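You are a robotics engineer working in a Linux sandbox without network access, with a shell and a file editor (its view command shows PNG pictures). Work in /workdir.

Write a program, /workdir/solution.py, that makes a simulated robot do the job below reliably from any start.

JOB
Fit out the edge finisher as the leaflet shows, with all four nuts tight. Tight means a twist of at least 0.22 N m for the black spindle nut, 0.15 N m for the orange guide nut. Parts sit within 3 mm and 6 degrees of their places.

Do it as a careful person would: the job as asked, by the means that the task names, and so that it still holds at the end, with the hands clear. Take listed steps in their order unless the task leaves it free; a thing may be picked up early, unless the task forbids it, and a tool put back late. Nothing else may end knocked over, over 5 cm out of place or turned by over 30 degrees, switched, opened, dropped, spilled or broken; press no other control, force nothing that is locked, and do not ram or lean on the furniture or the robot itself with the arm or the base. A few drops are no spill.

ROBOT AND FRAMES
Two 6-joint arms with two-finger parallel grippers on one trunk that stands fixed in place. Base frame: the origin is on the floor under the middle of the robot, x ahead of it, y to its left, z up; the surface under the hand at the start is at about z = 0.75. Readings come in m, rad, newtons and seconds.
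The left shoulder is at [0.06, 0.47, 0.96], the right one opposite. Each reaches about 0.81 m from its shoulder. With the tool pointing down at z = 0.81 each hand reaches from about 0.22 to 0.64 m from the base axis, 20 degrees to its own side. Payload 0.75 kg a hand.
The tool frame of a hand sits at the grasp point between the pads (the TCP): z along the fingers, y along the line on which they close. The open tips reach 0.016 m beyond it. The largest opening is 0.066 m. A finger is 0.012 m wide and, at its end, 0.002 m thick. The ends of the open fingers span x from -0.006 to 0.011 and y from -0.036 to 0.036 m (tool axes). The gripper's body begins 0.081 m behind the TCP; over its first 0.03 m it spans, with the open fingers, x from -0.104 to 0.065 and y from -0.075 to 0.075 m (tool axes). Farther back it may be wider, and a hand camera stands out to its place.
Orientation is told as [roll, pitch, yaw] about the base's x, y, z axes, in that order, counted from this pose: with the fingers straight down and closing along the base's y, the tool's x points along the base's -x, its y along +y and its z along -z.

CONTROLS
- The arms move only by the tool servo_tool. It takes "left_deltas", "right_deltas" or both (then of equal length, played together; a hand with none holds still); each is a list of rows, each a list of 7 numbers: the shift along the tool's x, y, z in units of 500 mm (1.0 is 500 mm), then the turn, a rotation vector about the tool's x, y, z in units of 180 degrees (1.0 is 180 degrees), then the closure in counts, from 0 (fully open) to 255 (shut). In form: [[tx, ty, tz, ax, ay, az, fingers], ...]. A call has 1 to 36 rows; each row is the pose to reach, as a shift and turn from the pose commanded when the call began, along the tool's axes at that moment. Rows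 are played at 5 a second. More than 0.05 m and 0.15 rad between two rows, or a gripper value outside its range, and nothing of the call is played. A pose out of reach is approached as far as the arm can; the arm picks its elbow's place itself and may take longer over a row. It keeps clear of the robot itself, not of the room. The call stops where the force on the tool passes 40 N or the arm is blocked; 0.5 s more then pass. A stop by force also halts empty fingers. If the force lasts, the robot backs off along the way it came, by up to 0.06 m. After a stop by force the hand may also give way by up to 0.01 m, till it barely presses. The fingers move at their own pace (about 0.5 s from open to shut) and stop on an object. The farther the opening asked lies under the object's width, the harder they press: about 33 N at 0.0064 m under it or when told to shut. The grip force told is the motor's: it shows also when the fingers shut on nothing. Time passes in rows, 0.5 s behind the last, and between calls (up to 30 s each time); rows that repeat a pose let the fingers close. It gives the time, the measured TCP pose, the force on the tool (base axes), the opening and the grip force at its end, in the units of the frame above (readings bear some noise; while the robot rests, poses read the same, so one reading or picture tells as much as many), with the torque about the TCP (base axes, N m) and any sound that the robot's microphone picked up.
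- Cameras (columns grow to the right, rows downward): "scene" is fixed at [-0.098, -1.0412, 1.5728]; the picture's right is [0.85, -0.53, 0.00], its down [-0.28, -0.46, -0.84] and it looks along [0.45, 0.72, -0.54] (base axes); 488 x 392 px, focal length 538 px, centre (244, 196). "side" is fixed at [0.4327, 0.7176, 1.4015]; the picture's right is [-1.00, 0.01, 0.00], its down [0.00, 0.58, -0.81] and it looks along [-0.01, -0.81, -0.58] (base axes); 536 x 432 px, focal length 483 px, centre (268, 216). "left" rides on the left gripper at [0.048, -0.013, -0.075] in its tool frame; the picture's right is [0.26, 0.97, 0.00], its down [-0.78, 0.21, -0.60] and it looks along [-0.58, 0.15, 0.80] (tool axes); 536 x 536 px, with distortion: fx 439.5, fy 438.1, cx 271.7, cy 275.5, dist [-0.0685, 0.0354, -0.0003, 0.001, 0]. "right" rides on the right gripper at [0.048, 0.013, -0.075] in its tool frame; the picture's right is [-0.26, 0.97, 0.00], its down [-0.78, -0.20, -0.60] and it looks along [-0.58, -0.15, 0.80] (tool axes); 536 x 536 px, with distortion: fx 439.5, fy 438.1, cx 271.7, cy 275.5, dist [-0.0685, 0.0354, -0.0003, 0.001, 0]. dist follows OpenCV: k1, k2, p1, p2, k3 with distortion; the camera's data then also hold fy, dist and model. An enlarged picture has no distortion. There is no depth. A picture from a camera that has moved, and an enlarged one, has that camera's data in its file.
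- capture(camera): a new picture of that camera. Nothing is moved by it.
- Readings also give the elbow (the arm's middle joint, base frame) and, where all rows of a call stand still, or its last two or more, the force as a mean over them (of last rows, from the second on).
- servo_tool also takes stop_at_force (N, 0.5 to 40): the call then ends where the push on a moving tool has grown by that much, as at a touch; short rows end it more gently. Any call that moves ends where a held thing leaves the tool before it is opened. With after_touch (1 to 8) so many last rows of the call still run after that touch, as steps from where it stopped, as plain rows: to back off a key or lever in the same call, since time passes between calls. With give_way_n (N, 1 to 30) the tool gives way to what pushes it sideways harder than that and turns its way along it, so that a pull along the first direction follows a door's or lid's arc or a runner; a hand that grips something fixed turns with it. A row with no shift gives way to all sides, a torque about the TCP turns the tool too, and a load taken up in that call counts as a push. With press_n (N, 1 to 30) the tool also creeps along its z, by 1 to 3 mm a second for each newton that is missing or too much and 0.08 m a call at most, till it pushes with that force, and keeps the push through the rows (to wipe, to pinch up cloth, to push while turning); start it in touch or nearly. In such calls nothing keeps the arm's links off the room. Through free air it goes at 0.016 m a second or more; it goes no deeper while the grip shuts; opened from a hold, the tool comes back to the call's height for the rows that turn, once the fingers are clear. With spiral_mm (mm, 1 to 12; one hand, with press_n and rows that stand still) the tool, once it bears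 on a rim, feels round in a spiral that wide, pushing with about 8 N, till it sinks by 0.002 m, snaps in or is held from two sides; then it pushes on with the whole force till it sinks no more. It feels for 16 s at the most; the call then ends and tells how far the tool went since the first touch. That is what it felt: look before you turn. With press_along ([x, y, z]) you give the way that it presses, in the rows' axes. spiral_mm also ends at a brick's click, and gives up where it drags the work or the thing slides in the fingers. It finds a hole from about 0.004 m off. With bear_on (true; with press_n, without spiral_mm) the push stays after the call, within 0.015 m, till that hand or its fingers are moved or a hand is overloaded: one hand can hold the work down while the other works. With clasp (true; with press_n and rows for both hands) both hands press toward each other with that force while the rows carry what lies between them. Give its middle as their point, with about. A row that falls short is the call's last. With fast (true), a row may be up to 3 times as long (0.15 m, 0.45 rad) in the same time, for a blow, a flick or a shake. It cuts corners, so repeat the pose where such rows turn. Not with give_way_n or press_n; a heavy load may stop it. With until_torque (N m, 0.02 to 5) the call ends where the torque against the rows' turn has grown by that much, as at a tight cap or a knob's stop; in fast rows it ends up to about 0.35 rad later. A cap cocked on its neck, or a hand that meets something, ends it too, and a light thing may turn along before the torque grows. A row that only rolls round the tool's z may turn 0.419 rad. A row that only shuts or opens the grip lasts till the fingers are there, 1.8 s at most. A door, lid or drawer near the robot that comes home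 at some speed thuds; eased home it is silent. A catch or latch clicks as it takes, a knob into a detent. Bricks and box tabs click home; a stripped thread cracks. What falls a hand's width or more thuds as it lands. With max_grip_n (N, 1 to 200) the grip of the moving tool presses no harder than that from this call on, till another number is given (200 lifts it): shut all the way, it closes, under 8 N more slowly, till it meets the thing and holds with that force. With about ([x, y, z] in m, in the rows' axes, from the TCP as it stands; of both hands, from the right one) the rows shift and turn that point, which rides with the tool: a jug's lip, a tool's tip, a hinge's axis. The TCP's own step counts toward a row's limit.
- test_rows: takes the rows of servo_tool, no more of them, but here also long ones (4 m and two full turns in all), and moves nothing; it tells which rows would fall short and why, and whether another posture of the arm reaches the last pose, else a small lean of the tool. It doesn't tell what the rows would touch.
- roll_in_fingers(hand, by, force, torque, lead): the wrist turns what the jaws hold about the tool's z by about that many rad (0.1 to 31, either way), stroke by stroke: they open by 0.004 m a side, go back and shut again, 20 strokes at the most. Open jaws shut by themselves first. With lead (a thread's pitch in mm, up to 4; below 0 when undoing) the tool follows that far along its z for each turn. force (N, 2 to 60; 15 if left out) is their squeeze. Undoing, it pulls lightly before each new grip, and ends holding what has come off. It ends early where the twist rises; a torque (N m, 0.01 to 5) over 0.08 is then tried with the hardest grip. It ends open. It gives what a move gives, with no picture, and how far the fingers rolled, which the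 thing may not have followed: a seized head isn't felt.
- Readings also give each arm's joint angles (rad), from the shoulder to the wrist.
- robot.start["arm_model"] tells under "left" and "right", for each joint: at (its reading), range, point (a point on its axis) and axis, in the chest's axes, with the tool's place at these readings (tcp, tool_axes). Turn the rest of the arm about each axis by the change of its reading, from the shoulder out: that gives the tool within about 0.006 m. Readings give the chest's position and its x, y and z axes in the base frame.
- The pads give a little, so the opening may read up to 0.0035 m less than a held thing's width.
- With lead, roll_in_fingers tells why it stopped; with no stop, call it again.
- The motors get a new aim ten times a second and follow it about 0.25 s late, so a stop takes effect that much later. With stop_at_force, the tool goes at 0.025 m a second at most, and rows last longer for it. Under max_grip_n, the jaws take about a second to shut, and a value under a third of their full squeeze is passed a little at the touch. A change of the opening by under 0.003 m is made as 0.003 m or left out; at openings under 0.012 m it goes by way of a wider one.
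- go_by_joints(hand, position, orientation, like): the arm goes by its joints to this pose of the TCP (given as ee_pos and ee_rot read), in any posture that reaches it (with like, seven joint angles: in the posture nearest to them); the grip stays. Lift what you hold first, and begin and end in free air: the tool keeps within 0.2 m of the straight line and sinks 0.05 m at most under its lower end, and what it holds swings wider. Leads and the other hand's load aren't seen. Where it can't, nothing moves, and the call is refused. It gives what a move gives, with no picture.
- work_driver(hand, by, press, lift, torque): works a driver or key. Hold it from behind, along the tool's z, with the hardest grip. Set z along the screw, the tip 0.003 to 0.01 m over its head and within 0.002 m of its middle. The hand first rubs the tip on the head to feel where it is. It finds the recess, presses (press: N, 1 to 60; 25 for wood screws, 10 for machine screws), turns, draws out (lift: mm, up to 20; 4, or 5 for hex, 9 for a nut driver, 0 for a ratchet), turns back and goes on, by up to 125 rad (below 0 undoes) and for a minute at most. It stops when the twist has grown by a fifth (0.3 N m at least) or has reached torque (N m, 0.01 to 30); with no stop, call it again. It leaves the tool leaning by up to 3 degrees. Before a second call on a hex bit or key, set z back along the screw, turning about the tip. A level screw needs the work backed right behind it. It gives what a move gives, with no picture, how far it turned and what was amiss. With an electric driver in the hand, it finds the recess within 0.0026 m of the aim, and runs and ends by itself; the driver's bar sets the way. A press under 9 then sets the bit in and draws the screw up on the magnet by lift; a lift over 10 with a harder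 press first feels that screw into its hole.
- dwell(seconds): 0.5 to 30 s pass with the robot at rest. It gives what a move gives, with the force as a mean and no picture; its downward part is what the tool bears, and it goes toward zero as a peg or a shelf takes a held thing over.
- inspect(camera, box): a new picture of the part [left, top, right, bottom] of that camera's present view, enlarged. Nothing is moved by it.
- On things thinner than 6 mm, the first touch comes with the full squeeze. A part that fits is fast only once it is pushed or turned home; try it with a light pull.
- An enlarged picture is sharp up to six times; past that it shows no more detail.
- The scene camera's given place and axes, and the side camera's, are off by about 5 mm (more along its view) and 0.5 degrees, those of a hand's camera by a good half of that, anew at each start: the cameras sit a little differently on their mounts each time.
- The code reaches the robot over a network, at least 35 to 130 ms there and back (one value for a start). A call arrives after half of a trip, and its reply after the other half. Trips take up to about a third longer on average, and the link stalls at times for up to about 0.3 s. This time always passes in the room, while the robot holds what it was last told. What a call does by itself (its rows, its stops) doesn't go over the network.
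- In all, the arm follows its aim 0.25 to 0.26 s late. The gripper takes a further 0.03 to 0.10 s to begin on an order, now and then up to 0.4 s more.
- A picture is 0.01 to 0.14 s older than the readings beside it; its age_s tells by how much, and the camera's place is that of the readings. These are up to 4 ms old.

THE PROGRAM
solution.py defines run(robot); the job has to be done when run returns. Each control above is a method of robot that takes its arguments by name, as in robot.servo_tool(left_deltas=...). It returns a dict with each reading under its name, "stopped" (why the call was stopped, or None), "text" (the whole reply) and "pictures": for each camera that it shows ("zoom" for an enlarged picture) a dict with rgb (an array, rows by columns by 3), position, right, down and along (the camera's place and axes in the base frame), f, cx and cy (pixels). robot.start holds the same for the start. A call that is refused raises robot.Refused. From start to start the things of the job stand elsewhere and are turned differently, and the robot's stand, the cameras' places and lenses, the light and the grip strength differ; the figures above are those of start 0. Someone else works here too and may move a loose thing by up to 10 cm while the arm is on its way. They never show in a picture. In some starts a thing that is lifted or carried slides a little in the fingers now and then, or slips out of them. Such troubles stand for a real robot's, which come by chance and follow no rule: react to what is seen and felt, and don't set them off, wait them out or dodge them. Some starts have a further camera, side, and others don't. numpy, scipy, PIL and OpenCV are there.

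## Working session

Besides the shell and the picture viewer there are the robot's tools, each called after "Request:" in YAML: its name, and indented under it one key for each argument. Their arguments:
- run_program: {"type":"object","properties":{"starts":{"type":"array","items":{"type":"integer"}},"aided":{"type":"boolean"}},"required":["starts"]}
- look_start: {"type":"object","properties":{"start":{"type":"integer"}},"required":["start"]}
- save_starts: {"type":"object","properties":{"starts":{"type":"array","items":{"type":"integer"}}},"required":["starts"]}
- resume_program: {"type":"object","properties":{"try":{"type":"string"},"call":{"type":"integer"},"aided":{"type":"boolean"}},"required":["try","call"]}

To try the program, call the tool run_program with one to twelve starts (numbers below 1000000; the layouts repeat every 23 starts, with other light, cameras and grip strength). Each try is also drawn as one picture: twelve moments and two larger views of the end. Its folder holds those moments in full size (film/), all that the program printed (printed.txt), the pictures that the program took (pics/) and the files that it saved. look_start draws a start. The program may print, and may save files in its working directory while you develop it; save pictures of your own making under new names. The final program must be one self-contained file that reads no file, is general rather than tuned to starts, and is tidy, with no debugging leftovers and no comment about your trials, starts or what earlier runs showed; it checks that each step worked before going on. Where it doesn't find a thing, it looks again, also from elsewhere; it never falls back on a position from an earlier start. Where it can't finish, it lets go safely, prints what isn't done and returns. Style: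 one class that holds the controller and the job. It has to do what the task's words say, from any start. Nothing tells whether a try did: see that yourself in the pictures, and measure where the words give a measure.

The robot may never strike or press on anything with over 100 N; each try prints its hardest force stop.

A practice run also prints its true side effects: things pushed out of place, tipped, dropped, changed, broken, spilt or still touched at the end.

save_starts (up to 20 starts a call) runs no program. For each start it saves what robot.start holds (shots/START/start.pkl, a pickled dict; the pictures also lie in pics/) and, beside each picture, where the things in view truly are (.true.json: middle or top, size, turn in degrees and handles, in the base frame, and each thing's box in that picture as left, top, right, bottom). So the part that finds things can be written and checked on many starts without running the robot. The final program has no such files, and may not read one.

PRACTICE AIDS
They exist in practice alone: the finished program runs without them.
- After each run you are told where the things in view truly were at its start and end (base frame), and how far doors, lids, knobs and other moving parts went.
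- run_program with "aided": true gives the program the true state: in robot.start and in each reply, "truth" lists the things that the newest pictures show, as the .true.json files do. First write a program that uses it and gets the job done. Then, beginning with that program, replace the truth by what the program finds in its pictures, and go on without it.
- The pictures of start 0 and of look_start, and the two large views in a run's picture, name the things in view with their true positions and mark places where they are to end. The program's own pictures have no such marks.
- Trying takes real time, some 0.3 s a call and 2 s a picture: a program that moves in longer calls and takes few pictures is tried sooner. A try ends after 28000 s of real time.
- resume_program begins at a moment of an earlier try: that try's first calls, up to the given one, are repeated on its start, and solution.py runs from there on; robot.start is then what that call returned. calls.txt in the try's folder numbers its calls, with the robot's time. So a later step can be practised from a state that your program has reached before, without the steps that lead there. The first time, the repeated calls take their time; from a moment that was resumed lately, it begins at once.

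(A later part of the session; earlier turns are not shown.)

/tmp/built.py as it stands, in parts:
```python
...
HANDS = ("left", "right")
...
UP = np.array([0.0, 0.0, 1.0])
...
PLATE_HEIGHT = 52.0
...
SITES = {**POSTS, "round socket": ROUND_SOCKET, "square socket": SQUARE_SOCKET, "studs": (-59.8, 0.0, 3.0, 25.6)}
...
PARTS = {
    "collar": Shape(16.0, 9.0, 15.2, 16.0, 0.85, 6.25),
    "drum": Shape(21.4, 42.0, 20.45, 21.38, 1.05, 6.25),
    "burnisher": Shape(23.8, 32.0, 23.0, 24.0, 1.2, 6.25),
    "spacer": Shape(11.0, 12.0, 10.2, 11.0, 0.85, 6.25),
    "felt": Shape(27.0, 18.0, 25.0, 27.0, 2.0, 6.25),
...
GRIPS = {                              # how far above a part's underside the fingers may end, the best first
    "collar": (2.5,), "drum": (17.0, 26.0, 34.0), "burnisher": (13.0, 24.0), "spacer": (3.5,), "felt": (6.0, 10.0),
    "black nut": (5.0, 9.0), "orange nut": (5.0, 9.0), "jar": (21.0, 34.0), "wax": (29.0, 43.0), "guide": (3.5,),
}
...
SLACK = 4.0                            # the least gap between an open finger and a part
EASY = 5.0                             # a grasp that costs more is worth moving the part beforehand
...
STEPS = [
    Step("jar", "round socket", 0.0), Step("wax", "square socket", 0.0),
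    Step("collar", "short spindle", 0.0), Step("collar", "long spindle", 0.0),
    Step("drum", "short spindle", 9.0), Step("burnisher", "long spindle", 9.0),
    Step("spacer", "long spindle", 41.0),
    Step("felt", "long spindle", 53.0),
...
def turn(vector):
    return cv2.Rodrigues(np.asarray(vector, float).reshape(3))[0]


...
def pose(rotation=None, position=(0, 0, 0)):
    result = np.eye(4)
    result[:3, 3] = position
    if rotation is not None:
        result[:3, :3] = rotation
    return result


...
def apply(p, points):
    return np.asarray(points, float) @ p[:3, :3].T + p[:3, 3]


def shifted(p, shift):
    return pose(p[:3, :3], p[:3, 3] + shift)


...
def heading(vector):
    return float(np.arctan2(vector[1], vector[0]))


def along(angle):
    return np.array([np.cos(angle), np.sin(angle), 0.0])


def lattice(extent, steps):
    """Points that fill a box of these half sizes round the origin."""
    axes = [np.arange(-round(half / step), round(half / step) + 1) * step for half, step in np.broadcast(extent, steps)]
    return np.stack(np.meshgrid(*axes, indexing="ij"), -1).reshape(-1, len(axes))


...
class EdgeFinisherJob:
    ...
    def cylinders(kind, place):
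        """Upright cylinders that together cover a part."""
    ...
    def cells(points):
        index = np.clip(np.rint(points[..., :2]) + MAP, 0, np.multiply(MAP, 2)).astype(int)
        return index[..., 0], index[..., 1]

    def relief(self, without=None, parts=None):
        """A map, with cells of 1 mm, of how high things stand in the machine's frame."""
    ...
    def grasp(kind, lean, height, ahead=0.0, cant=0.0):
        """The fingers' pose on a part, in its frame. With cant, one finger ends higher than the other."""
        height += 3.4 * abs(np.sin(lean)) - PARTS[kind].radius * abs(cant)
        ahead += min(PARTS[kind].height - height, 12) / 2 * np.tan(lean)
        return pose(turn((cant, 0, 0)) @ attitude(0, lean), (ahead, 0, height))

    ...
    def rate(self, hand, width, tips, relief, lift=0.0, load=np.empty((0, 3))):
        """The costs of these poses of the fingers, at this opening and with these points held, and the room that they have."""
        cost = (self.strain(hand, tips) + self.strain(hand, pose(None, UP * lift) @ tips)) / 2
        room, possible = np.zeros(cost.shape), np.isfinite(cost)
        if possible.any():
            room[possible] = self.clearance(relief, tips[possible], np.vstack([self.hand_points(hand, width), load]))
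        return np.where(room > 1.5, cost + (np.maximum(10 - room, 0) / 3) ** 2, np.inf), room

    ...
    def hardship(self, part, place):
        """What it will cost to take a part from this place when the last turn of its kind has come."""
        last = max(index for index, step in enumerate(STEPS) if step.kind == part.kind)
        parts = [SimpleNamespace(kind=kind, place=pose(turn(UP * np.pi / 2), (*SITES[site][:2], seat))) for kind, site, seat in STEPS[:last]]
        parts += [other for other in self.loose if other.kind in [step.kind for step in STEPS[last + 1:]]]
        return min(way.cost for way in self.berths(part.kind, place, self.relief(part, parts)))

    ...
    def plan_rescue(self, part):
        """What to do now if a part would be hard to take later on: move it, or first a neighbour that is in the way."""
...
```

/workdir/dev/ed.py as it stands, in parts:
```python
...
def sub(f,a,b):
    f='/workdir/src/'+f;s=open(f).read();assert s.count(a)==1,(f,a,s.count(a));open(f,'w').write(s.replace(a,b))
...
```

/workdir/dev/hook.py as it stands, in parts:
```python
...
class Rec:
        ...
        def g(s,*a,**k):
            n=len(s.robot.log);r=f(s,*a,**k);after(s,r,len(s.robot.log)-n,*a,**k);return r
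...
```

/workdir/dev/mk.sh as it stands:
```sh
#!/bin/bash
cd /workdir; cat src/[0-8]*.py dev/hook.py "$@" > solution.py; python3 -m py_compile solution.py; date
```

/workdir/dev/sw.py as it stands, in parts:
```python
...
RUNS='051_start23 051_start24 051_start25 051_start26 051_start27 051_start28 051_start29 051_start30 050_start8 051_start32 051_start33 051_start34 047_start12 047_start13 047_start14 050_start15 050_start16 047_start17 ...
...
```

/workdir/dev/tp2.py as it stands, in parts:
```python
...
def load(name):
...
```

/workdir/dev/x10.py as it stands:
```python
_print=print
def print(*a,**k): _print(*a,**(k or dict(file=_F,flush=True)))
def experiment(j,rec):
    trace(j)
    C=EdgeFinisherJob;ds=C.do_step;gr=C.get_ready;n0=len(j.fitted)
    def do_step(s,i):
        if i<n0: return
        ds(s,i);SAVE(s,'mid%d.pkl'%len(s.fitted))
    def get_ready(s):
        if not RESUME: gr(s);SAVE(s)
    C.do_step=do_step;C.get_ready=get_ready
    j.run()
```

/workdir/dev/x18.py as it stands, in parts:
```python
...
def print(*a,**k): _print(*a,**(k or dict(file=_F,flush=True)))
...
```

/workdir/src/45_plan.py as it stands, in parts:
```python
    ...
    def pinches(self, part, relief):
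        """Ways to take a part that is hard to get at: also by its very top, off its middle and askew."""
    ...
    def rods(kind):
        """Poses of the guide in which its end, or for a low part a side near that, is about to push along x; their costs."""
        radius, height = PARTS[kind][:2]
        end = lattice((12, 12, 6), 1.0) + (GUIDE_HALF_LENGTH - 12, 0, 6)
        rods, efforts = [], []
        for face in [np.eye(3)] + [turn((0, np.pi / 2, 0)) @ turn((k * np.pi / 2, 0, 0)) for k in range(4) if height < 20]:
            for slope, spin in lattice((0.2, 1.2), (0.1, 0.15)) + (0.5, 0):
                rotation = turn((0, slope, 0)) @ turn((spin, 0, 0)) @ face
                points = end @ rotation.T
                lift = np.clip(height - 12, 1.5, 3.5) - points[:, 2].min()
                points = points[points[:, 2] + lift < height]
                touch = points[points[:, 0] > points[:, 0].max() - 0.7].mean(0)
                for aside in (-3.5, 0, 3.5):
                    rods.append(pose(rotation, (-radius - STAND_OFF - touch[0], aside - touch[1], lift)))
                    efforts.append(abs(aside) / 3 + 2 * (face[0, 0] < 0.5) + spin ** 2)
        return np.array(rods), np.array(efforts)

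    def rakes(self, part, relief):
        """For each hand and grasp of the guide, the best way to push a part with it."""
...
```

```bash
cd /workdir/dev; cat sw.py; cat verdict.py | head -50
```

```text
import os;os.environ['OMP_NUM_THREADS']=os.environ['OPENBLAS_NUM_THREADS']='1'
from k1 import *
cv2.setNumThreads(1)
RUNS='051_start23 051_start24 051_start25 051_start26 051_start27 051_start28 051_start29 051_start30 050_start8 051_start32 051_start33 051_start34 047_start12 047_start13 047_start14 050_start15 050_start16 047_start17 050_start18 050_start19 047_start20 050_start21 047_start22'.split()
def make(seed):
    r=np.random.default_rng(seed);L=seed%23;j=load(RUNS[L])
    if RUNS[L].startswith('047'): j.clutter[j.clutter==6-PLATE_HEIGHT]=-PLATE_HEIGHT
    idx=r.integers(15);kind=STEPS[idx].kind;j.fitted=[]
    for k,site,seat in STEPS[:idx]:
        c=[p for p in j.loose if p.kind==k]
        if not c: return None
        p=min(c,key=lambda p:p.place[0,3]);j.loose=[q for q in j.loose if q is not p]
        j.fitted.append(SimpleNamespace(kind=k,place=pose(turn(UP*np.pi/2),(*SITES[site][:2],seat))))
    c=[p for p in j.loose if p.kind==kind]
    if not c: return None
    p=min(c,key=lambda p:p.place[0,3])
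    if j.hardship(p,p.place)>=EASY+2: return None
    free=cv2.distanceTransform((j.relief(p)==-PLATE_HEIGHT).astype('u1'),cv2.DIST_L2,5)
    for _ in range(50):
        pl=shifted(p.place,r.uniform(50,100)*along(r.uniform(0,7)))
        w=apply(j.machine,pl[:3,3]);d=min(np.linalg.norm(w+UP*15-a.shoulder) for a in j.arm.values())
        if min(free[j.cells(c)]-rad for c,rad,*_ in j.cylinders(kind,pl))>8 and d<790:
            p.place=pl;return j,p,idx,d,w
def one(seed):
    m=make(seed)
    if not m: return None
    j,p,idx,d,w=m;h=j.hardship(p,p.place)
    if h<EASY+2: return seed,'easy'
    t=time.time();r=j.plan_rescue(p);c=np.inf
    if r: c=min(x.cost for x in r.args[1]) if r.func.__name__=='rake' else r.args[1].cost
    name=(r.func.__name__+('' if r.args[0] is p else '-nb') if r else 'hard' if np.isfinite(h) else 'NONE')
    if name=='rake' and idx>12: name='RAKE-late'
    return seed,name,'L%d'%(seed%23),p.kind,p.place[:2,3].round().tolist(),w[:2].round().tolist(),'d %.0f h %.1f c %.1f t %.0f'%(d,h,c,time.time()-t)
if __name__=='__main__':
    import multiprocessing as mp,collections
    seeds=range(int(sys.argv[1])) if len(sys.argv)==2 else list(map(int,sys.argv[1:]))
    R=[r for r in mp.Pool(2).imap_unordered(one,seeds) if r]
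    print(collections.Counter(r[1] for r in R));pickle.dump(R,open('/tmp/sw.pkl','wb'))
    for r in sorted(R,key=lambda r:r[1]):
        if r[1] in('NONE','RAKE-late','hard','rake','pinch-nb') or len(sys.argv)>2: print(*r)
"""reads printed.txt / o.txt of a run"""
import glob,sys,re,os
for d in sorted(glob.glob(f'/workdir/runs/{sys.argv[1]}_start*'),key=lambda d:int(d.split('start')[-1])):
    f=d+'/o.txt' if os.path.exists(d+'/o.txt') else d+'/printed.txt'
    if not os.path.exists(f): print(d,'none');continue
    A=open(f).read().splitlines();L=[];kind=''
    for l in A:
        m=re.search(r'PLAN (.*?) (left|right)',l)
        if m: kind=m[1]
        if re.search(r'Setback|Stopped|Trace|!! [^f]|could not|Error',l) and 'did not get where it was sent (stopped' not in l:
            l='DROP '+kind if 'held thing left' in l else l.replace('Setback: ','').strip().replace('is no longer where it was','moved')[:60]
            if l not in L or 'DROP' in l: L.append(l)
    F=[max(abs(float(x)) for x in re.findall(r'-?\d+\.\d+',l)) for l in A if '!! force' in l]
    print(d.split('start')[-1],'OK' if any('fitted out' in l for l in A) else 'FAIL',' | '.join(L)[:330],'F%.0f x%d'%(max(F),len(F)) if F else '')
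```

```bash
cd /workdir/dev; cat > c89.py <<'E'
from sw import *
import itertools
# which tall parts start near the back of the machine
for L,r in enumerate(RUNS):
    j=load(r)
    print(L,j.machine[:2,3].round(),'%.2f'%heading(j.machine[:,0]),[(q.kind,q.place[:2,3].round().astype(int).tolist()) for q in j.loose if PARTS[q.kind].height>30 and q.place[0,3]>0 and abs(q.place[1,3])<250])
E
python3 c89.py
```

```text
0 [446. -90.] 0.01 [('wax', [122, -169]), ('burnisher', [142, -77])]
1 [444. -91.] -0.01 [('drum', [10, 222]), ('jar', [118, 123]), ('wax', [142, -35])]
2 [496. -42.] -0.00 []
3 [445. 110.] 0.00 [('wax', [117, 9])]
4 [443.  13.] 0.01 [('wax', [171, -227])]
5 [498.  62.] 0.00 []
6 [445. -92.] -0.00 [('wax', [62, -176])]
7 [445.  61.] -0.01 [('wax', [86, -227]), ('jar', [103, -3]), ('burnisher', [137, -155])]
8 [487.  58.] -0.01 []
9 [497. -43.] -0.00 [('drum', [1, 231]), ('jar', [115, 236])]
10 [494. -42.] -0.01 [('jar', [109, -3])]
11 [438. 112.] 0.00 [('wax', [11, -173])]
12 [507. -42.] -0.00 [('wax', [122, -225]), ('jar', [157, 235])]
13 [494.  56.] -0.01 [('wax', [142, -228])]
14 [393.  63.] 0.00 [('jar', [65, 169])]
15 [446.  10.] 0.00 []
16 [500.  63.] 0.00 []
17 [445. 107.] -0.00 [('burnisher', [115, -50]), ('jar', [4, 240])]
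18 [ 501. -135.] 0.01 [('burnisher', [112, -139])]
19 [548.  12.] 0.00 [('drum', [109, 96]), ('jar', [8, 237])]
20 [450.  54.] -0.01 []
21 [490.  62.] 0.01 [('drum', [61, 231])]
22 [449. -90.] -0.00 [('jar', [109, 242]), ('burnisher', [147, -220])]
```

```bash
cd /workdir/dev; cat > c90.py <<'E'
from sw import *
def fitted(j,kind):
    idx=[s.kind for s in STEPS].index(kind)
    return [SimpleNamespace(kind=k,place=pose(turn(UP*np.pi/2),(*SITES[site][:2],seat))) for k,site,seat in STEPS[:idx]]
def opts(j,p,rel):
    kind=p.kind;H=PARTS[kind].height
    G=np.array([(lean,h,a,c,rank) for lean in np.arange(0,1.2,0.04) for rank,h in enumerate(GRIPS[kind]+(H-5,)) for a in (-9,-5,0,5,9) for c in np.arange(-.4,.41,.1)])
    if kind=='wax': G=G[np.abs(G[:,2])<6]
    gr=np.array([j.grasp(kind,*g[:4]) for g in G]);n=4 if kind=='wax' else 36
    best=np.full(len(G),np.inf)
    for hand in HANDS:
        for k in range(n):
            tips=j.machine@p.place@pose(turn(UP*2*np.pi*k/n))@gr
            best=np.minimum(best,j.rate(hand,2*(PARTS[kind].radius+SLACK),tips,rel,50)[0])
    best+=(G[:,0]/.25)**2/2+G[:,4]+np.abs(G[:,2])/4+10*np.abs(G[:,3])
    old=(G[:,2]>=0)&(np.abs(G[:,3])<.35)&(G[:,4]<len(GRIPS[kind]))
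    neg=(np.abs(G[:,3])<.35)&(G[:,4]<len(GRIPS[kind]))
    c4=G[:,4]<len(GRIPS[kind])
    return [best[m].min() for m in (old,neg,c4,old|True)],G[best.argmin()].round(2).tolist()
def one(a):
    L,kind,start,dx,dy=a;j=load(RUNS[L])
    if RUNS[L].startswith('047'): j.clutter[j.clutter==6-PLATE_HEIGHT]=-PLATE_HEIGHT
    p=[q for q in j.loose if q.kind==kind][0]
    j.fitted=fitted(j,kind) if not start else []
    j.loose=[p];rel=j.relief(p)
    free=cv2.distanceTransform((rel==-PLATE_HEIGHT).astype('u1'),cv2.DIST_L2,5)
    p.place=shifted(p.place,(dx,dy,0))
    if free[j.cells(p.place[:3,3])]<PARTS[kind].radius+3: return None
    if j.hardship(p,p.place)<EASY+2: return a,'easy'
    return a,p.place[:2,3].round().tolist(),*opts(j,p,rel)
if __name__=='__main__':
    import multiprocessing as mp
    r=np.random.default_rng(1);A=[]
    for L,kind in ((19,'drum'),(10,'jar'),(18,'burnisher'),(0,'burnisher'),(17,'burnisher'),(1,'wax'),(3,'wax'),(7,'jar'),(1,'jar')):
        for k in range(14): A.append((L,kind,True,*(r.uniform(30,100)*along(r.uniform(-1.8,1.8)))[:2].round()))
    for x in mp.Pool(2).imap(one,A):
        if x and x[1]!='easy': print(x[0][:2],x[1],np.round(x[2],1),x[3],flush=True)
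E
time python3 c90.py
```

```text
(19, 'drum') [159.0, 82.0] [inf inf inf inf] [0.0, 17.0, -9.0, -0.4, 0.0]
(19, 'drum') [136.0, 142.0] [6.1 6.1 6.1 6.1] [0.64, 34.0, 0.0, -0.0, 2.0]
(19, 'drum') [160.0, 87.0] [inf inf inf inf] [0.0, 17.0, -9.0, -0.4, 0.0]
(19, 'drum') [146.0, 83.0] [ inf  inf  inf 16.2] [0.68, 37.0, -9.0, -0.0, 3.0]
(19, 'drum') [167.0, 37.0] [inf inf inf inf] [0.0, 17.0, -9.0, -0.4, 0.0]
(19, 'drum') [156.0, 47.0] [inf inf inf inf] [0.0, 17.0, -9.0, -0.4, 0.0]
(10, 'jar') [149.0, 59.0] [inf inf inf inf] [0.0, 21.0, -9.0, -0.4, 0.0]
(10, 'jar') [142.0, 0.0] [6.9 6.9 6.9 6.9] [0.68, 34.0, 0.0, -0.0, 1.0]
(10, 'jar') [109.0, -65.0] [6.9 6.9 6.9 6.9] [0.36, 34.0, 9.0, 0.1, 1.0]
(10, 'jar') [198.0, 0.0] [inf inf inf inf] [0.0, 21.0, -9.0, -0.4, 0.0]
(10, 'jar') [149.0, 49.0] [inf inf inf inf] [0.0, 21.0, -9.0, -0.4, 0.0]
(10, 'jar') [149.0, 64.0] [inf inf inf inf] [0.0, 21.0, -9.0, -0.4, 0.0]
(10, 'jar') [112.0, -46.0] [7.4 7.4 7.4 7.4] [0.44, 34.0, 9.0, 0.2, 1.0]
(18, 'burnisher') [117.0, -62.0] [3.1 3.1 3.1 3.1] [0.2, 24.0, 0.0, -0.0, 1.0]
(17, 'burnisher') [133.0, -127.0] [6.4 6.4 6.4 6.4] [0.44, 24.0, 0.0, 0.3, 1.0]
(17, 'burnisher') [133.0, -83.0] [6.5 6.5 6.5 6.5] [0.44, 24.0, 0.0, -0.3, 1.0]
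(17, 'burnisher') [154.0, -81.0] [6.1 6.1 6.1 6.1] [0.6, 24.0, 0.0, -0.1, 1.0]
(1, 'wax') [176.0, 21.0] [4.7 4.7 4.7 4.7] [0.68, 29.0, 0.0, -0.0, 0.0]
(7, 'jar') [124.0, -36.0] [4.9 4.9 4.9 4.9] [0.52, 34.0, 0.0, -0.1, 1.0]
(7, 'jar') [155.0, -53.0] [5.2 5.2 5.2 5.2] [0.64, 21.0, 0.0, -0.0, 0.0]
(7, 'jar') [156.0, -69.0] [5.1 5.1 5.1 5.1] [0.64, 34.0, 0.0, -0.0, 1.0]
(7, 'jar') [117.0, -32.0] [5. 5. 5. 5.] [0.4, 34.0, 0.0, -0.2, 1.0]
(1, 'jar') [131.0, 92.0] [6.7 6.7 6.7 6.7] [0.56, 34.0, 0.0, -0.2, 1.0]
(1, 'jar') [152.0, 105.0] [4.9 4.9 4.9 4.9] [0.64, 34.0, 0.0, -0.0, 1.0]
(1, 'jar') [150.0, 87.0] [5. 5. 5. 5.] [0.64, 34.0, 0.0, -0.0, 1.0]
real	0m20.805s
user	0m36.069s
sys	0m2.796s
```

```bash
cd /workdir/dev; cat > c91.py <<'E'
from sw import *
C=[(19,'drum',139.6,96.5),(19,'drum',159,82),(19,'drum',146,83),(19,'drum',150,47),(19,'drum',125,20),(19,'drum',135,-20),(10,'jar',149,59),(10,'jar',198,0),(10,'jar',149,49),(10,'jar',165,20),(18,'burnisher',170,-80),(18,'burnisher',200,-150)]
def one(a):
    L,kind,x,y=a;j=load(RUNS[L])
    if RUNS[L].startswith('047'): j.clutter[j.clutter==6-PLATE_HEIGHT]=-PLATE_HEIGHT
    p=[q for q in j.loose if q.kind==kind][0];rel=j.relief(p)
    p.place=pose(p.place[:3,:3],(x,y,-52))
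    free=cv2.distanceTransform((rel==-PLATE_HEIGHT).astype('u1'),cv2.DIST_L2,5)
    w=apply(j.machine,p.place[:3,3]);d=min(np.linalg.norm(w+UP*15-a.shoulder) for a in j.arm.values())
    t=time.time();ws=list(j.rakes(p,rel));b=min(ws,key=lambda w:w.cost)
    pn=min(w.cost for w in j.pinches(p,rel))
    return a,'gap %.0f d %.0f pinch %.1f rake %.1f'%(free[j.cells(p.place[:3,3])]-PARTS[kind].radius,d,pn,b.cost),(b.hand,b.shift.round()) if np.isfinite(b.cost) else '','t %.0f'%(time.time()-t)
if __name__=='__main__':
    import multiprocessing as mp
    for x in mp.Pool(2).imap(one,C): print(*x,flush=True)
E
python3 c91.py; sed -i 's/for k in range(4) if height < 20\]/for k in range(4)]/' ../src/45_plan.py; python3 c91.py
```

```text
(19, 'drum', 139.6, 96.5) gap 11 d 749 pinch inf rake inf  t 2
(19, 'drum', 159, 82) gap 8 d 772 pinch inf rake inf  t 2
(19, 'drum', 146, 83) gap 5 d 761 pinch inf rake inf  t 2
(19, 'drum', 150, 47) gap 4 d 783 pinch inf rake inf  t 4
(19, 'drum', 125, 20) gap -0 d 777 pinch inf rake inf  t 2
(19, 'drum', 135, -20) gap 29 d 800 pinch inf rake inf  t 3
(10, 'jar', 149, 59) gap 6 d 765 pinch inf rake 5.5 ('right', array([-31., 116.,   0.])) t 5
(10, 'jar', 198, 0) gap 4 d 787 pinch inf rake inf  t 2
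(10, 'jar', 149, 49) gap 8 d 771 pinch inf rake 6.9 ('right', array([  0., 100.,   0.])) t 4
(10, 'jar', 165, 20) gap 36 d 772 pinch inf rake 6.6 ('right', array([-41., 155.,   0.])) t 5
(18, 'burnisher', 170, -80) gap 25 d 692 pinch 2.1 rake 5.3 ('right', array([ 0., 40.,  0.])) t 3
(18, 'burnisher', 200, -150) gap 18 d 698 pinch 2.1 rake 5.7 ('right', array([ 20., -35.,   0.])) t 7
(19, 'drum', 139.6, 96.5) gap 11 d 749 pinch inf rake 5.9 ('left', array([-70., 121.,   0.])) t 7
(19, 'drum', 159, 82) gap 8 d 772 pinch inf rake 9.0 ('left', array([-36., 135.,   0.])) t 6
(19, 'drum', 146, 83) gap 5 d 761 pinch inf rake 6.7 ('left', array([-90., 156.,   0.])) t 7
(19, 'drum', 150, 47) gap 4 d 783 pinch inf rake 14.0 ('left', array([  0., 120.,   0.])) t 7
(19, 'drum', 125, 20) gap -0 d 777 pinch inf rake inf  t 5
(19, 'drum', 135, -20) gap 29 d 800 pinch inf rake inf  t 6
(10, 'jar', 149, 59) gap 6 d 765 pinch inf rake 5.5 ('right', array([-31., 116.,   0.])) t 11
(10, 'jar', 198, 0) gap 4 d 787 pinch inf rake 15.5 ('right', array([-21., -77.,   0.])) t 4
(10, 'jar', 149, 49) gap 8 d 771 pinch inf rake 6.9 ('right', array([  0., 100.,   0.])) t 9
(10, 'jar', 165, 20) gap 36 d 772 pinch inf rake 6.6 ('right', array([-41., 155.,   0.])) t 13
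(18, 'burnisher', 170, -80) gap 25 d 692 pinch 2.1 rake 4.3 ('right', array([-16., -58.,   0.])) t 11
(18, 'burnisher', 200, -150) gap 18 d 698 pinch 2.1 rake 4.0 ('right', array([-77., -21.,   0.])) t 19
```

```bash
cd /workdir/dev; cat > e_tmp.py <<'E'
from ed import *
sub('45_plan.py','''        """Poses of the guide in which its end, or for a low part a side near that, is about to push along x; their costs."""''',
'''        """Poses of the guide in which its end, or a side near that, is about to push along x; their costs.

        It may lean over a low part. A tall one would tip, unless it is touched at its foot.
        """''')
sub('45_plan.py','''            for slope, spin in lattice((0.2, 1.2), (0.1, 0.15)) + (0.5, 0):''','''            for slope, spin in lattice((0.2, 1.2), (0.1, 0.15)) + (0.5 if face[0, 0] > 0.5 or height < 20 else -0.3, 0):''')
E
python3 e_tmp.py; cat ed.py | head -20; python3 c91.py
```

```text
import re
def sub(f,a,b):
    f='/workdir/src/'+f;s=open(f).read();assert s.count(a)==1,(f,a,s.count(a));open(f,'w').write(s.replace(a,b))
def method(f,name,new):
    f='/workdir/src/'+f;s=open(f).read();m=re.search(r'    (@staticmethod\n    )?def %s\(.*?(?=\n    def |\n    @static|\n    # ---|\Z)'%name,s,re.S);assert m,name
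    open(f,'w').write(s[:m.start()]+new.strip('\n')+'\n'+s[m.end():])
(19, 'drum', 139.6, 96.5) gap 11 d 749 pinch inf rake 6.5 ('left', array([-47., 174.,   0.])) t 6
(19, 'drum', 159, 82) gap 8 d 772 pinch inf rake 8.6 ('left', array([-47., 174.,   0.])) t 5
(19, 'drum', 146, 83) gap 5 d 761 pinch inf rake 6.7 ('left', array([-52., 193.,   0.])) t 6
(19, 'drum', 150, 47) gap 4 d 783 pinch inf rake 12.3 ('left', array([  0., 120.,   0.])) t 7
(19, 'drum', 125, 20) gap -0 d 777 pinch inf rake inf  t 4
(19, 'drum', 135, -20) gap 29 d 800 pinch inf rake inf  t 8
(10, 'jar', 149, 59) gap 6 d 765 pinch inf rake 5.5 ('right', array([-31., 116.,   0.])) t 12
(10, 'jar', 198, 0) gap 4 d 787 pinch inf rake 18.1 ('left', array([  0., 200.,   0.])) t 5
(10, 'jar', 149, 49) gap 8 d 771 pinch inf rake 6.9 ('right', array([  0., 100.,   0.])) t 12
(10, 'jar', 165, 20) gap 36 d 772 pinch inf rake 6.6 ('right', array([-41., 155.,   0.])) t 13
(18, 'burnisher', 170, -80) gap 25 d 692 pinch 2.1 rake 5.0 ('right', array([-50., -87.,   0.])) t 12
(18, 'burnisher', 200, -150) gap 18 d 698 pinch 2.1 rake 5.7 ('right', array([ 20., -35.,   0.])) t 16
```

```bash
cd /workdir; cat dev/res.sh; dev/res.sh 062_start88 mid.pkl
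```

```text
#!/bin/bash
# usage: res.sh RUNDIRNAME midN.pkl [experiment file]   (RUNDIRNAME=none for a fresh run)
cd /workdir
X=${3:-dev/x10.py}
if [ "$1" = none ]; then echo "RESUME=None;BASE=0" > /tmp/res.py
else
C=$(grep "SAVED $2 at call" runs/$1/o.txt | tail -1 | awk '{print $NF}')
C=${CALL:-$C}
S=${1##*_start}
L=$(ls -d runs/*_start$S | while read d; do grep -q "^RESUME=None" <(grep "^RESUME=" $d/solution.py 2>/dev/null | tail -1) && [ -f $d/log.pkl ] && echo $d; done | tail -1)
echo "RESUME='/workdir/runs/$1/$2';RESUME0='/workdir/$L/log.pkl';BASE=$C" > /tmp/res.py
cat /tmp/res.py
fi
dev/mk.sh /tmp/res.py $X
RESUME='/workdir/runs/062_start88/mid.pkl';RESUME0='/workdir/runs/062_start88/log.pkl';BASE=111
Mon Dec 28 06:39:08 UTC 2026
```

Request:
resume_program:
  try: "062_start88"
  call: 111
  aided: true

```text
start 88: the program ran to its end; ended at 2892 s after 1676 calls; force stops 0; side effects: none; picture: runs/063_start88/film.png
truly, at the start (base frame, m): steel collar middle [0.349, 0.214, 0.754], turned 179.0 degrees; sanding drum middle [0.654, 0.105, 0.771], turned -15.0 degrees; steel collar middle [0.637, 0.329, 0.754], turned -173.0 degrees; steel collar middle [0.421, -0.06, 0.754], turned 90.0 degrees; grooved burnisher middle [0.352, -0.154, 0.766], turned 133.0 degrees; brass spacer middle [0.35, 0.049, 0.756], turned 111.0 degrees; felt buff middle [0.561, -0.201, 0.759], turned 85.0 degrees; steel collar middle [0.444, -0.158, 0.754], turned -144.0 degrees; strap guide middle [0.429, 0.163, 0.756], turned -91.0 degrees; beeswax stick middle [0.654, -0.279, 0.777], turned -5.0 degrees; little gum jar middle [0.553, 0.248, 0.77], turned -150.0 degrees; black spindle nut middle [0.481, 0.325, 0.758], turned -175.0 degrees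; orange guide nut middle [0.485, 0.162, 0.758], turned 110.0 degrees; black spindle nut middle [0.373, -0.264, 0.758], turned -175.0 degrees; orange guide nut middle [0.66, -0.163, 0.758], turned -162.0 degrees; scrap tray middle [0.495, -0.433, 0.763], turned -90.0 degrees
truly, at the end (base frame, m): steel collar middle [0.557, 0.06, 0.857], turned -121.0 degrees; sanding drum middle [0.557, 0.06, 0.832], turned -51.0 degrees; steel collar middle [0.557, 0.06, 0.806], turned 166.0 degrees; steel collar middle [0.558, -0.04, 0.806], turned 119.0 degrees; grooved burnisher middle [0.557, -0.04, 0.827], turned 73.0 degrees; brass spacer middle [0.557, -0.04, 0.849], turned 72.0 degrees; felt buff middle [0.557, -0.04, 0.864], turned 124.0 degrees; steel collar middle [0.557, -0.04, 0.877], turned 176.0 degrees; strap guide middle [0.485, 0.01, 0.808], turned -90.0 degrees; beeswax stick middle [0.604, -0.097, 0.829], turned -1.0 degrees; little gum jar middle [0.603, 0.113, 0.822], turned -150.0 degrees; black spindle nut middle [0.557, 0.06, 0.87], turned 62.0 degrees; orange guide nut middle [0.485, 0.105, 0.822], turned 131.0 degrees; black spindle nut middle [0.557, -0.04, 0.89], turned 43.0 degrees; orange guide nut middle [0.485, -0.085, 0.822], turned 164.0 degrees; scrap tray middle [0.495, -0.433, 0.763], turned -90.0 degrees
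```

```bash
cd /workdir; cut -c1-190 runs/063_start88/o.txt | head -60; python3 dev/verdict.py 063
```

```text
#111 RESCUE pinch drum left at [109.  93.] cost 16.0 lean 0.64 head -0.60 cant -0.30 [12.8  0.  29.4]
#116    locate d [ 2.3  1.9 -0. ] [ 0.  0. -0.] share 0.19 at [111.3  94.8 -52. ] tilt [ 0. -0.] w 51.0 ([0.684, 0.107, 0.771], -16.0, 0)
Setback: the drum is no longer where it was.
#137    follow off move [-1.1 -0.  17.2] q2 0.45
#150    follow off move [ 7.4  1.6 -2.9] q2 0.50
#156    follow off move [ 4.4  9.2 -1.3] q2 0.48
#161 STOCK missing [] [] weakest [('burnisher', 2.45), ('jar', 2.48), ('wax', 2.5)]
#161 RESCUE rake drum left at [139.  97.] cost 6.5 lean 0.94 head -1.00 cant -0.43 [-47. 174.   0.]
#161 PLAN guide left lean 0.40 z 4.8 from [-117.  153.] yaw -1.58 w 42 c 1.1 to [139.  97. -52.] yaw -0.00 c 6.9 
#166    locate d [ 0.6  0.1 -0. ] [ 0.1 -0.   0.1] share 0.84 at [-117.   152.2  -52. ] tilt [-0.1  0. ] w 42.0 ([0.429, 0.163, 0.756], -91.0, 0)
#172    see_hold d [1.1 0.8 0.5] [ 0.1 -0.2 -0.2] share 0.84 at [-116.6  151.5  -28.1] tilt [-0.   0.1] w 23.4 ([0.429, 0.162, 0.78], -91.0, 0)
#175    follow off move [ 0.1  0.3 -6.7] q2 0.83
#178    see_hold d [ 0.4  0.  -0.8] [-1.1  0.1 -0. ] share 0.74 at [104.3  16.8  86.4] tilt [-15.   52.8] w 23.4 ([0.647, 0.032, 0.891], 38.0, 73)
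#180    rake d [ 0.5 -0.1  0. ] [-0.   0.1  0. ] share 0.82 at [139.5  96.5 -52. ] tilt [0.1 0. ] w 23.4 ([0.684, 0.107, 0.771], -16.0, 0)
#189    see_hold d [-0.4 -0.2 -1.3] [ 0.   0.8 -0. ] share 0.75 at [96.5 44.3 42.6] tilt [-13.7  53.2] w 23.4 ([0.64, 0.06, 0.847], 37.0, 73)
#191    rake d [ 2.1 -1.  -0. ] [-0.  0.  0.] share 0.82 at [133.8 124.4 -52. ] tilt [0. 0.] w 23.4 ([0.679, 0.135, 0.771], -23.0, 0)
#199    see_hold d [-0.5  0.  -0.8] [0.6 0.7 0. ] share 0.78 at [88.2 71.8 43.5] tilt [-13.2  53.2] w 23.4 ([0.631, 0.087, 0.848], 37.0, 73)
#201    rake d [ 4.6 -0.5 -0. ] [ 0.  0. -0.] share 0.82 at [130.6 152.9 -52. ] tilt [ 0. -0.] w 23.4 ([0.676, 0.163, 0.771], -31.0, 0)
#208    see_hold d [ 0.1 -0.1 -1.1] [-0.3  0.5 -0. ] share 0.77 at [ 87.4 100.9  45. ] tilt [-14.3  53. ] w 23.4 ([0.631, 0.117, 0.849], 38.0, 73)
#210    rake d [ 4.4 -2.4  0. ] [-0.  0.  0.] share 0.81 at [127.3 179.5 -52. ] tilt [0. 0.] w 23.4 ([0.672, 0.19, 0.771], -31.0, 0)
#218    see_hold d [-0.  -0.4 -1.3] [-0.3  0.6  0. ] share 0.79 at [ 85.7 127.1  44.8] tilt [-14.2  53.1] w 23.4 ([0.629, 0.143, 0.849], 37.0, 73)
#220    rake d [ 3.8 -1.8 -0. ] [ 0.   0.1 -0. ] share 0.82 at [123.3 206.7 -52. ] tilt [ 0.1 -0. ] w 23.4 ([0.669, 0.217, 0.771], -31.0, 0)
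#226    see_hold d [-0.  -0.4 -1.4] [-0.2  0.7 -0.1] share 0.78 at [ 80.3 152.9  46.6] tilt [-14.2  53.1] w 23.4 ([0.624, 0.169, 0.851], 37.0, 73)
#228    rake d [ 3.5 -3.4 -0.1] [-0.   0.1 -0. ] share 0.83 at [119.  232.3 -52.1] tilt [0.1 0. ] w 23.4 ([0.665, 0.243, 0.771], -32.0, 0)
#236    see_hold d [-0.3 -0.3 -1.2] [ 0.2  0.8 -0. ] share 0.78 at [ 75.6 179.1  45. ] tilt [-13.7  53.1] w 23.4 ([0.619, 0.195, 0.85], 37.0, 73)
#238    rake d [ 3.9 -0.4 -0. ] [ 0.   0.1 -0. ] share 0.83 at [115.2 260.9 -52. ] tilt [ 0.1 -0. ] w 23.4 ([0.661, 0.272, 0.771], -32.0, 0)
#247    see_hold d [-0.4 -0.2 -0.7] [-0.   0.4  0. ] share 0.78 at [ 76.5 196.   44.6] tilt [-14.1  53. ] w 23.4 ([0.62, 0.212, 0.849], 38.0, 73)
#249    rake d [ 2.  -0.8 -0.1] [-0.   0.1 -0. ] share 0.82 at [113.3 274.7 -52.1] tilt [0.1 0. ] w 23.4 ([0.659, 0.286, 0.771], -31.0, 0)
#255    see_hold d [-0.8 -0.3 -0.9] [0.1 0.1 0. ] share 0.85 at [-117.2  154.1  -33.3] tilt [-0.1 -0.1] w 23.4 ([0.429, 0.165, 0.775], -91.0, 1)
#266    sink left 0.6 in 8 F [-7.0, 2.0, 6.0] [-111.   149.3  -52. ]
#266    let go at [-111.   149.3  -52. ] tilt [-0.7  0.3] F [-7.0, 2.0, 6.0]
#280    follow off move [ 3.9 -0.9 -8.6] q2 0.50
#289    follow off move [-1.9  0.8 11.8] q2 0.48
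#302    follow off move [11.   0.9  7.7] q2 0.42
#308    follow off move [ 7.1  8.8 -3.2] q2 0.47
#313 STOCK missing [] [] weakest [('burnisher', 2.45), ('jar', 2.49), ('wax', 2.5)]
#313   now [array([112., 276.])]
#313 PLAN jar left lean 0.40 z 22.3 from [  7. 238.] yaw -0.70 w 51 c 2.2 to [ 58. 103.   0.] yaw -0.70 c 2.3 
#318    locate d [-0.1 -0.5 -0.2] [-0.1  0.1  0. ] share 0.69 at [  7.  237.3 -52.2] tilt [ 0.1 -0.1] w 51.0 ([0.553, 0.248, 0.77], -150.0, 0)
#325    see_hold d [ 2.5  2.3 -0.4] [ 0.2 -0.4  0. ] share 0.76 at [  9.  237.9 -28.1] tilt [-0.4  0.1] w 32.5 ([0.554, 0.249, 0.795], -150.0, 0)
#333    see_hold d [ 0.1 -0.2  0. ] [-0.1 -0.  -0. ] share 0.71 at [ 58.1 102.   22. ] tilt [ 0.6 -0.3] w 32.5 ([0.603, 0.113, 0.845], -150.0, 1)
#335    sight [-0.28 -0.15 -0.36] [-0.02  0.03  0.06]
#345    sink left 0.3 in 4 F [-12.0, 6.0, 0.0] [ 58.1 102.7   6.4]
#347    see_hold d [ 0.5 -0.2 -0.1] [-0.3 -0.2 -0. ] share 0.69 at [ 58.4 102.3   6.4] tilt [ 0.9 -0.1] w 32.5 ([0.603, 0.113, 0.829], -150.0, 1)
#351    sink left -0.9 in 4 F [-11.0, 6.0, 0.0] [ 59.5 101.9   0.1]
#351    let go at [ 59.5 101.9   0.1] tilt [ 0.9 -0. ] F [-11.0, 6.0, 0.0]
#356    gauge d [-0.2 -0.  -0.5] [-0.3  0.2 -0. ] share 0.67 at [ 58.  103.1  -0.5] tilt [0.4 0.1] w 51.5 ([0.603, 0.113, 0.822], -150.0, 0)
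SAVED mid1.pkl at call 356
#356 PLAN wax right lean 0.50 z 30.6 from [ 109. -289.] yaw -0.10 w 38 c 3.3 to [  60. -106.    0.] yaw -0.00 c 8.2 
#362    locate d [-0.4  0.2 -0. ] [-0.1  0.  -0.1] share 0.62 at [ 108.7 -288.6  -52. ] tilt [0.  0.1] w 37.9 ([0.654, -0.279, 0.777], -5.0, 0)
#372    see_hold d [1.7 0.5 2.4] [-0.3 -2.1  1.1] share 0.76 at [ 109.7 -289.3  -27.5] tilt [-1.7  0.7] w 18.9 ([0.655, -0.28, 0.802], -5.0, 0)
#383    see_hold d [-0.  -0.  -0.3] [ 0.1 -0.  -0.4] share 0.74 at [  60.1 -106.2   23.5] tilt [0.  0.1] w 18.9 ([0.606, -0.097, 0.853], -1.0, 2)
#385    sight [0. 0. 0.] [0. 0. 0.]
#394    sink left -0.3 in 4 F [7.0, 6.0, 2.0] [  59.2 -106.     8.7]
#396    see_hold d [-1.   0.1 -2.3] [-0.1  0.3 -1.4] share 0.67 at [  58.2 -105.8    6.4] tilt [0.4 0.2] w 18.8 ([0.605, -0.097, 0.835], -2.0, 2)
#398    sink left 0.1 in 2 F [8.0, 8.0, 2.0] [  58.3 -106.     1.1]
#398    let go at [  58.3 -106.     1.1] tilt [0.4 0.2] F [8.0, 8.0, 2.0]
#403    gauge d [-1.9  0.   1. ] [ 0.1 -0.5 -1. ] share 0.71 at [  58.2 -106.     1. ] tilt [-0.5 -0. ] w 28.8 ([0.604, -0.097, 0.829], -1.0, 0)
SAVED mid2.pkl at call 403
#403 PLAN collar left lean 0.40 z 3.8 from [ 91. 319.] yaw -0.35 w 48 c 2.0 to [12. 50.  0.] yaw -0.70 c 2.2 
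88 OK the drum moved. 
```

```bash
cd /workdir/dev; cat > sw3.py <<'E'
from sw import *
def hard(L):
    j=load(RUNS[L])
    if RUNS[L].startswith('047'): j.clutter[j.clutter==6-PLATE_HEIGHT]=-PLATE_HEIGHT
    return j,[i for i,p in enumerate(j.loose) if j.hardship(p,p.place)>=EASY+2]
def three(a):
    L,i,seed=a;r=np.random.default_rng(seed*100+L);j=load(RUNS[L])
    if RUNS[L].startswith('047'): j.clutter[j.clutter==6-PLATE_HEIGHT]=-PLATE_HEIGHT
    p=j.loose[i];kind=p.kind
    free=cv2.distanceTransform((j.relief(p)==-PLATE_HEIGHT).astype('u1'),cv2.DIST_L2,5)
    for _ in range(100):
        pl=shifted(p.place,r.uniform(30,100)*along(r.uniform(0,7)))
        w=apply(j.machine,pl[:3,3]);d=min(np.linalg.norm(w+UP*15-a.shoulder) for a in j.arm.values())
        if min(free[j.cells(c)]-rad for c,rad,*_ in j.cylinders(kind,pl))>8 and d<790: break
    else: return None
    p.place=pl;h=j.hardship(p,p.place)
    if h<EASY+2: return a,'easy'
    t=time.time();r=j.plan_rescue(p);c=np.inf
    if r: c=min(x.cost for x in r.args[1]) if r.func.__name__=='rake' else r.args[1].cost
    name=(r.func.__name__+('' if r.args[0] is p else '-nb') if r else 'hard' if np.isfinite(h) else 'NONE')
    return a,name,p.kind,p.place[:2,3].round().tolist(),w[:2].round().tolist(),'d %.0f h %.1f c %.1f t %.0f'%(d,h,c,time.time()-t)
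if __name__=='__main__':
    import multiprocessing as mp,collections
    A=[(L,i,s) for L in range(23) for i in hard(L)[1] for s in range(int(sys.argv[1]))]
    print(len(A))
    R=[r for r in mp.Pool(2).imap_unordered(three,A) if r]
    print(collections.Counter(r[1] for r in R))
    for r in sorted(R,key=lambda r:r[1]):
        if r[1] in('NONE','pinch-nb'): print(*r)
E
time timeout 560 python3 sw3.py 6
```

```text
144
Counter({'easy': 64, 'rake': 36, 'drag': 28, 'pinch': 12, 'pinch-nb': 3, 'NONE': 1})
(9, 7, 0) NONE spacer [120.0, 32.0] [617.0, -12.0] d 747 h inf c inf t 26
(2, 4, 5) pinch-nb orange nut [109.0, -34.0] [606.0, -76.0] d 700 h inf c 0.2 t 15
(7, 8, 4) pinch-nb black nut [121.0, -47.0] [566.0, 13.0] d 709 h inf c 7.1 t 10
(7, 8, 5) pinch-nb black nut [126.0, -39.0] [571.0, 21.0] d 708 h inf c 7.1 t 12
real	5m39.130s
user	10m34.567s
sys	0m8.406s
```

```bash
cd /workdir/dev; sed -i 's/r.uniform(50,100)/r.uniform(30,100)/' sw.py; time timeout 570 python3 sw.py 900
```

```text
Counter({'easy': 824, 'drag': 8, 'pinch': 5, 'rake': 4, 'RAKE-late': 2})
607 RAKE-late L9 orange nut [275.0, -211.0] [771.0, -255.0] d 768 h inf c 5.1 t 17
640 RAKE-late L19 orange nut [181.0, -158.0] [729.0, -145.0] d 769 h inf c 6.9 t 13
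304 rake L5 black nut [124.0, -78.0] [622.0, -15.0] d 748 h inf c 5.0 t 13
418 rake L4 felt [302.0, -214.0] [747.0, -199.0] d 764 h inf c 5.2 t 24
729 rake L16 collar [149.0, -102.0] [649.0, -39.0] d 756 h inf c 5.0 t 14
820 rake L15 collar [301.0, -155.0] [747.0, -145.0] d 785 h inf c 5.5 t 18
real	2m5.887s
user	3m53.178s
sys	0m5.171s
```

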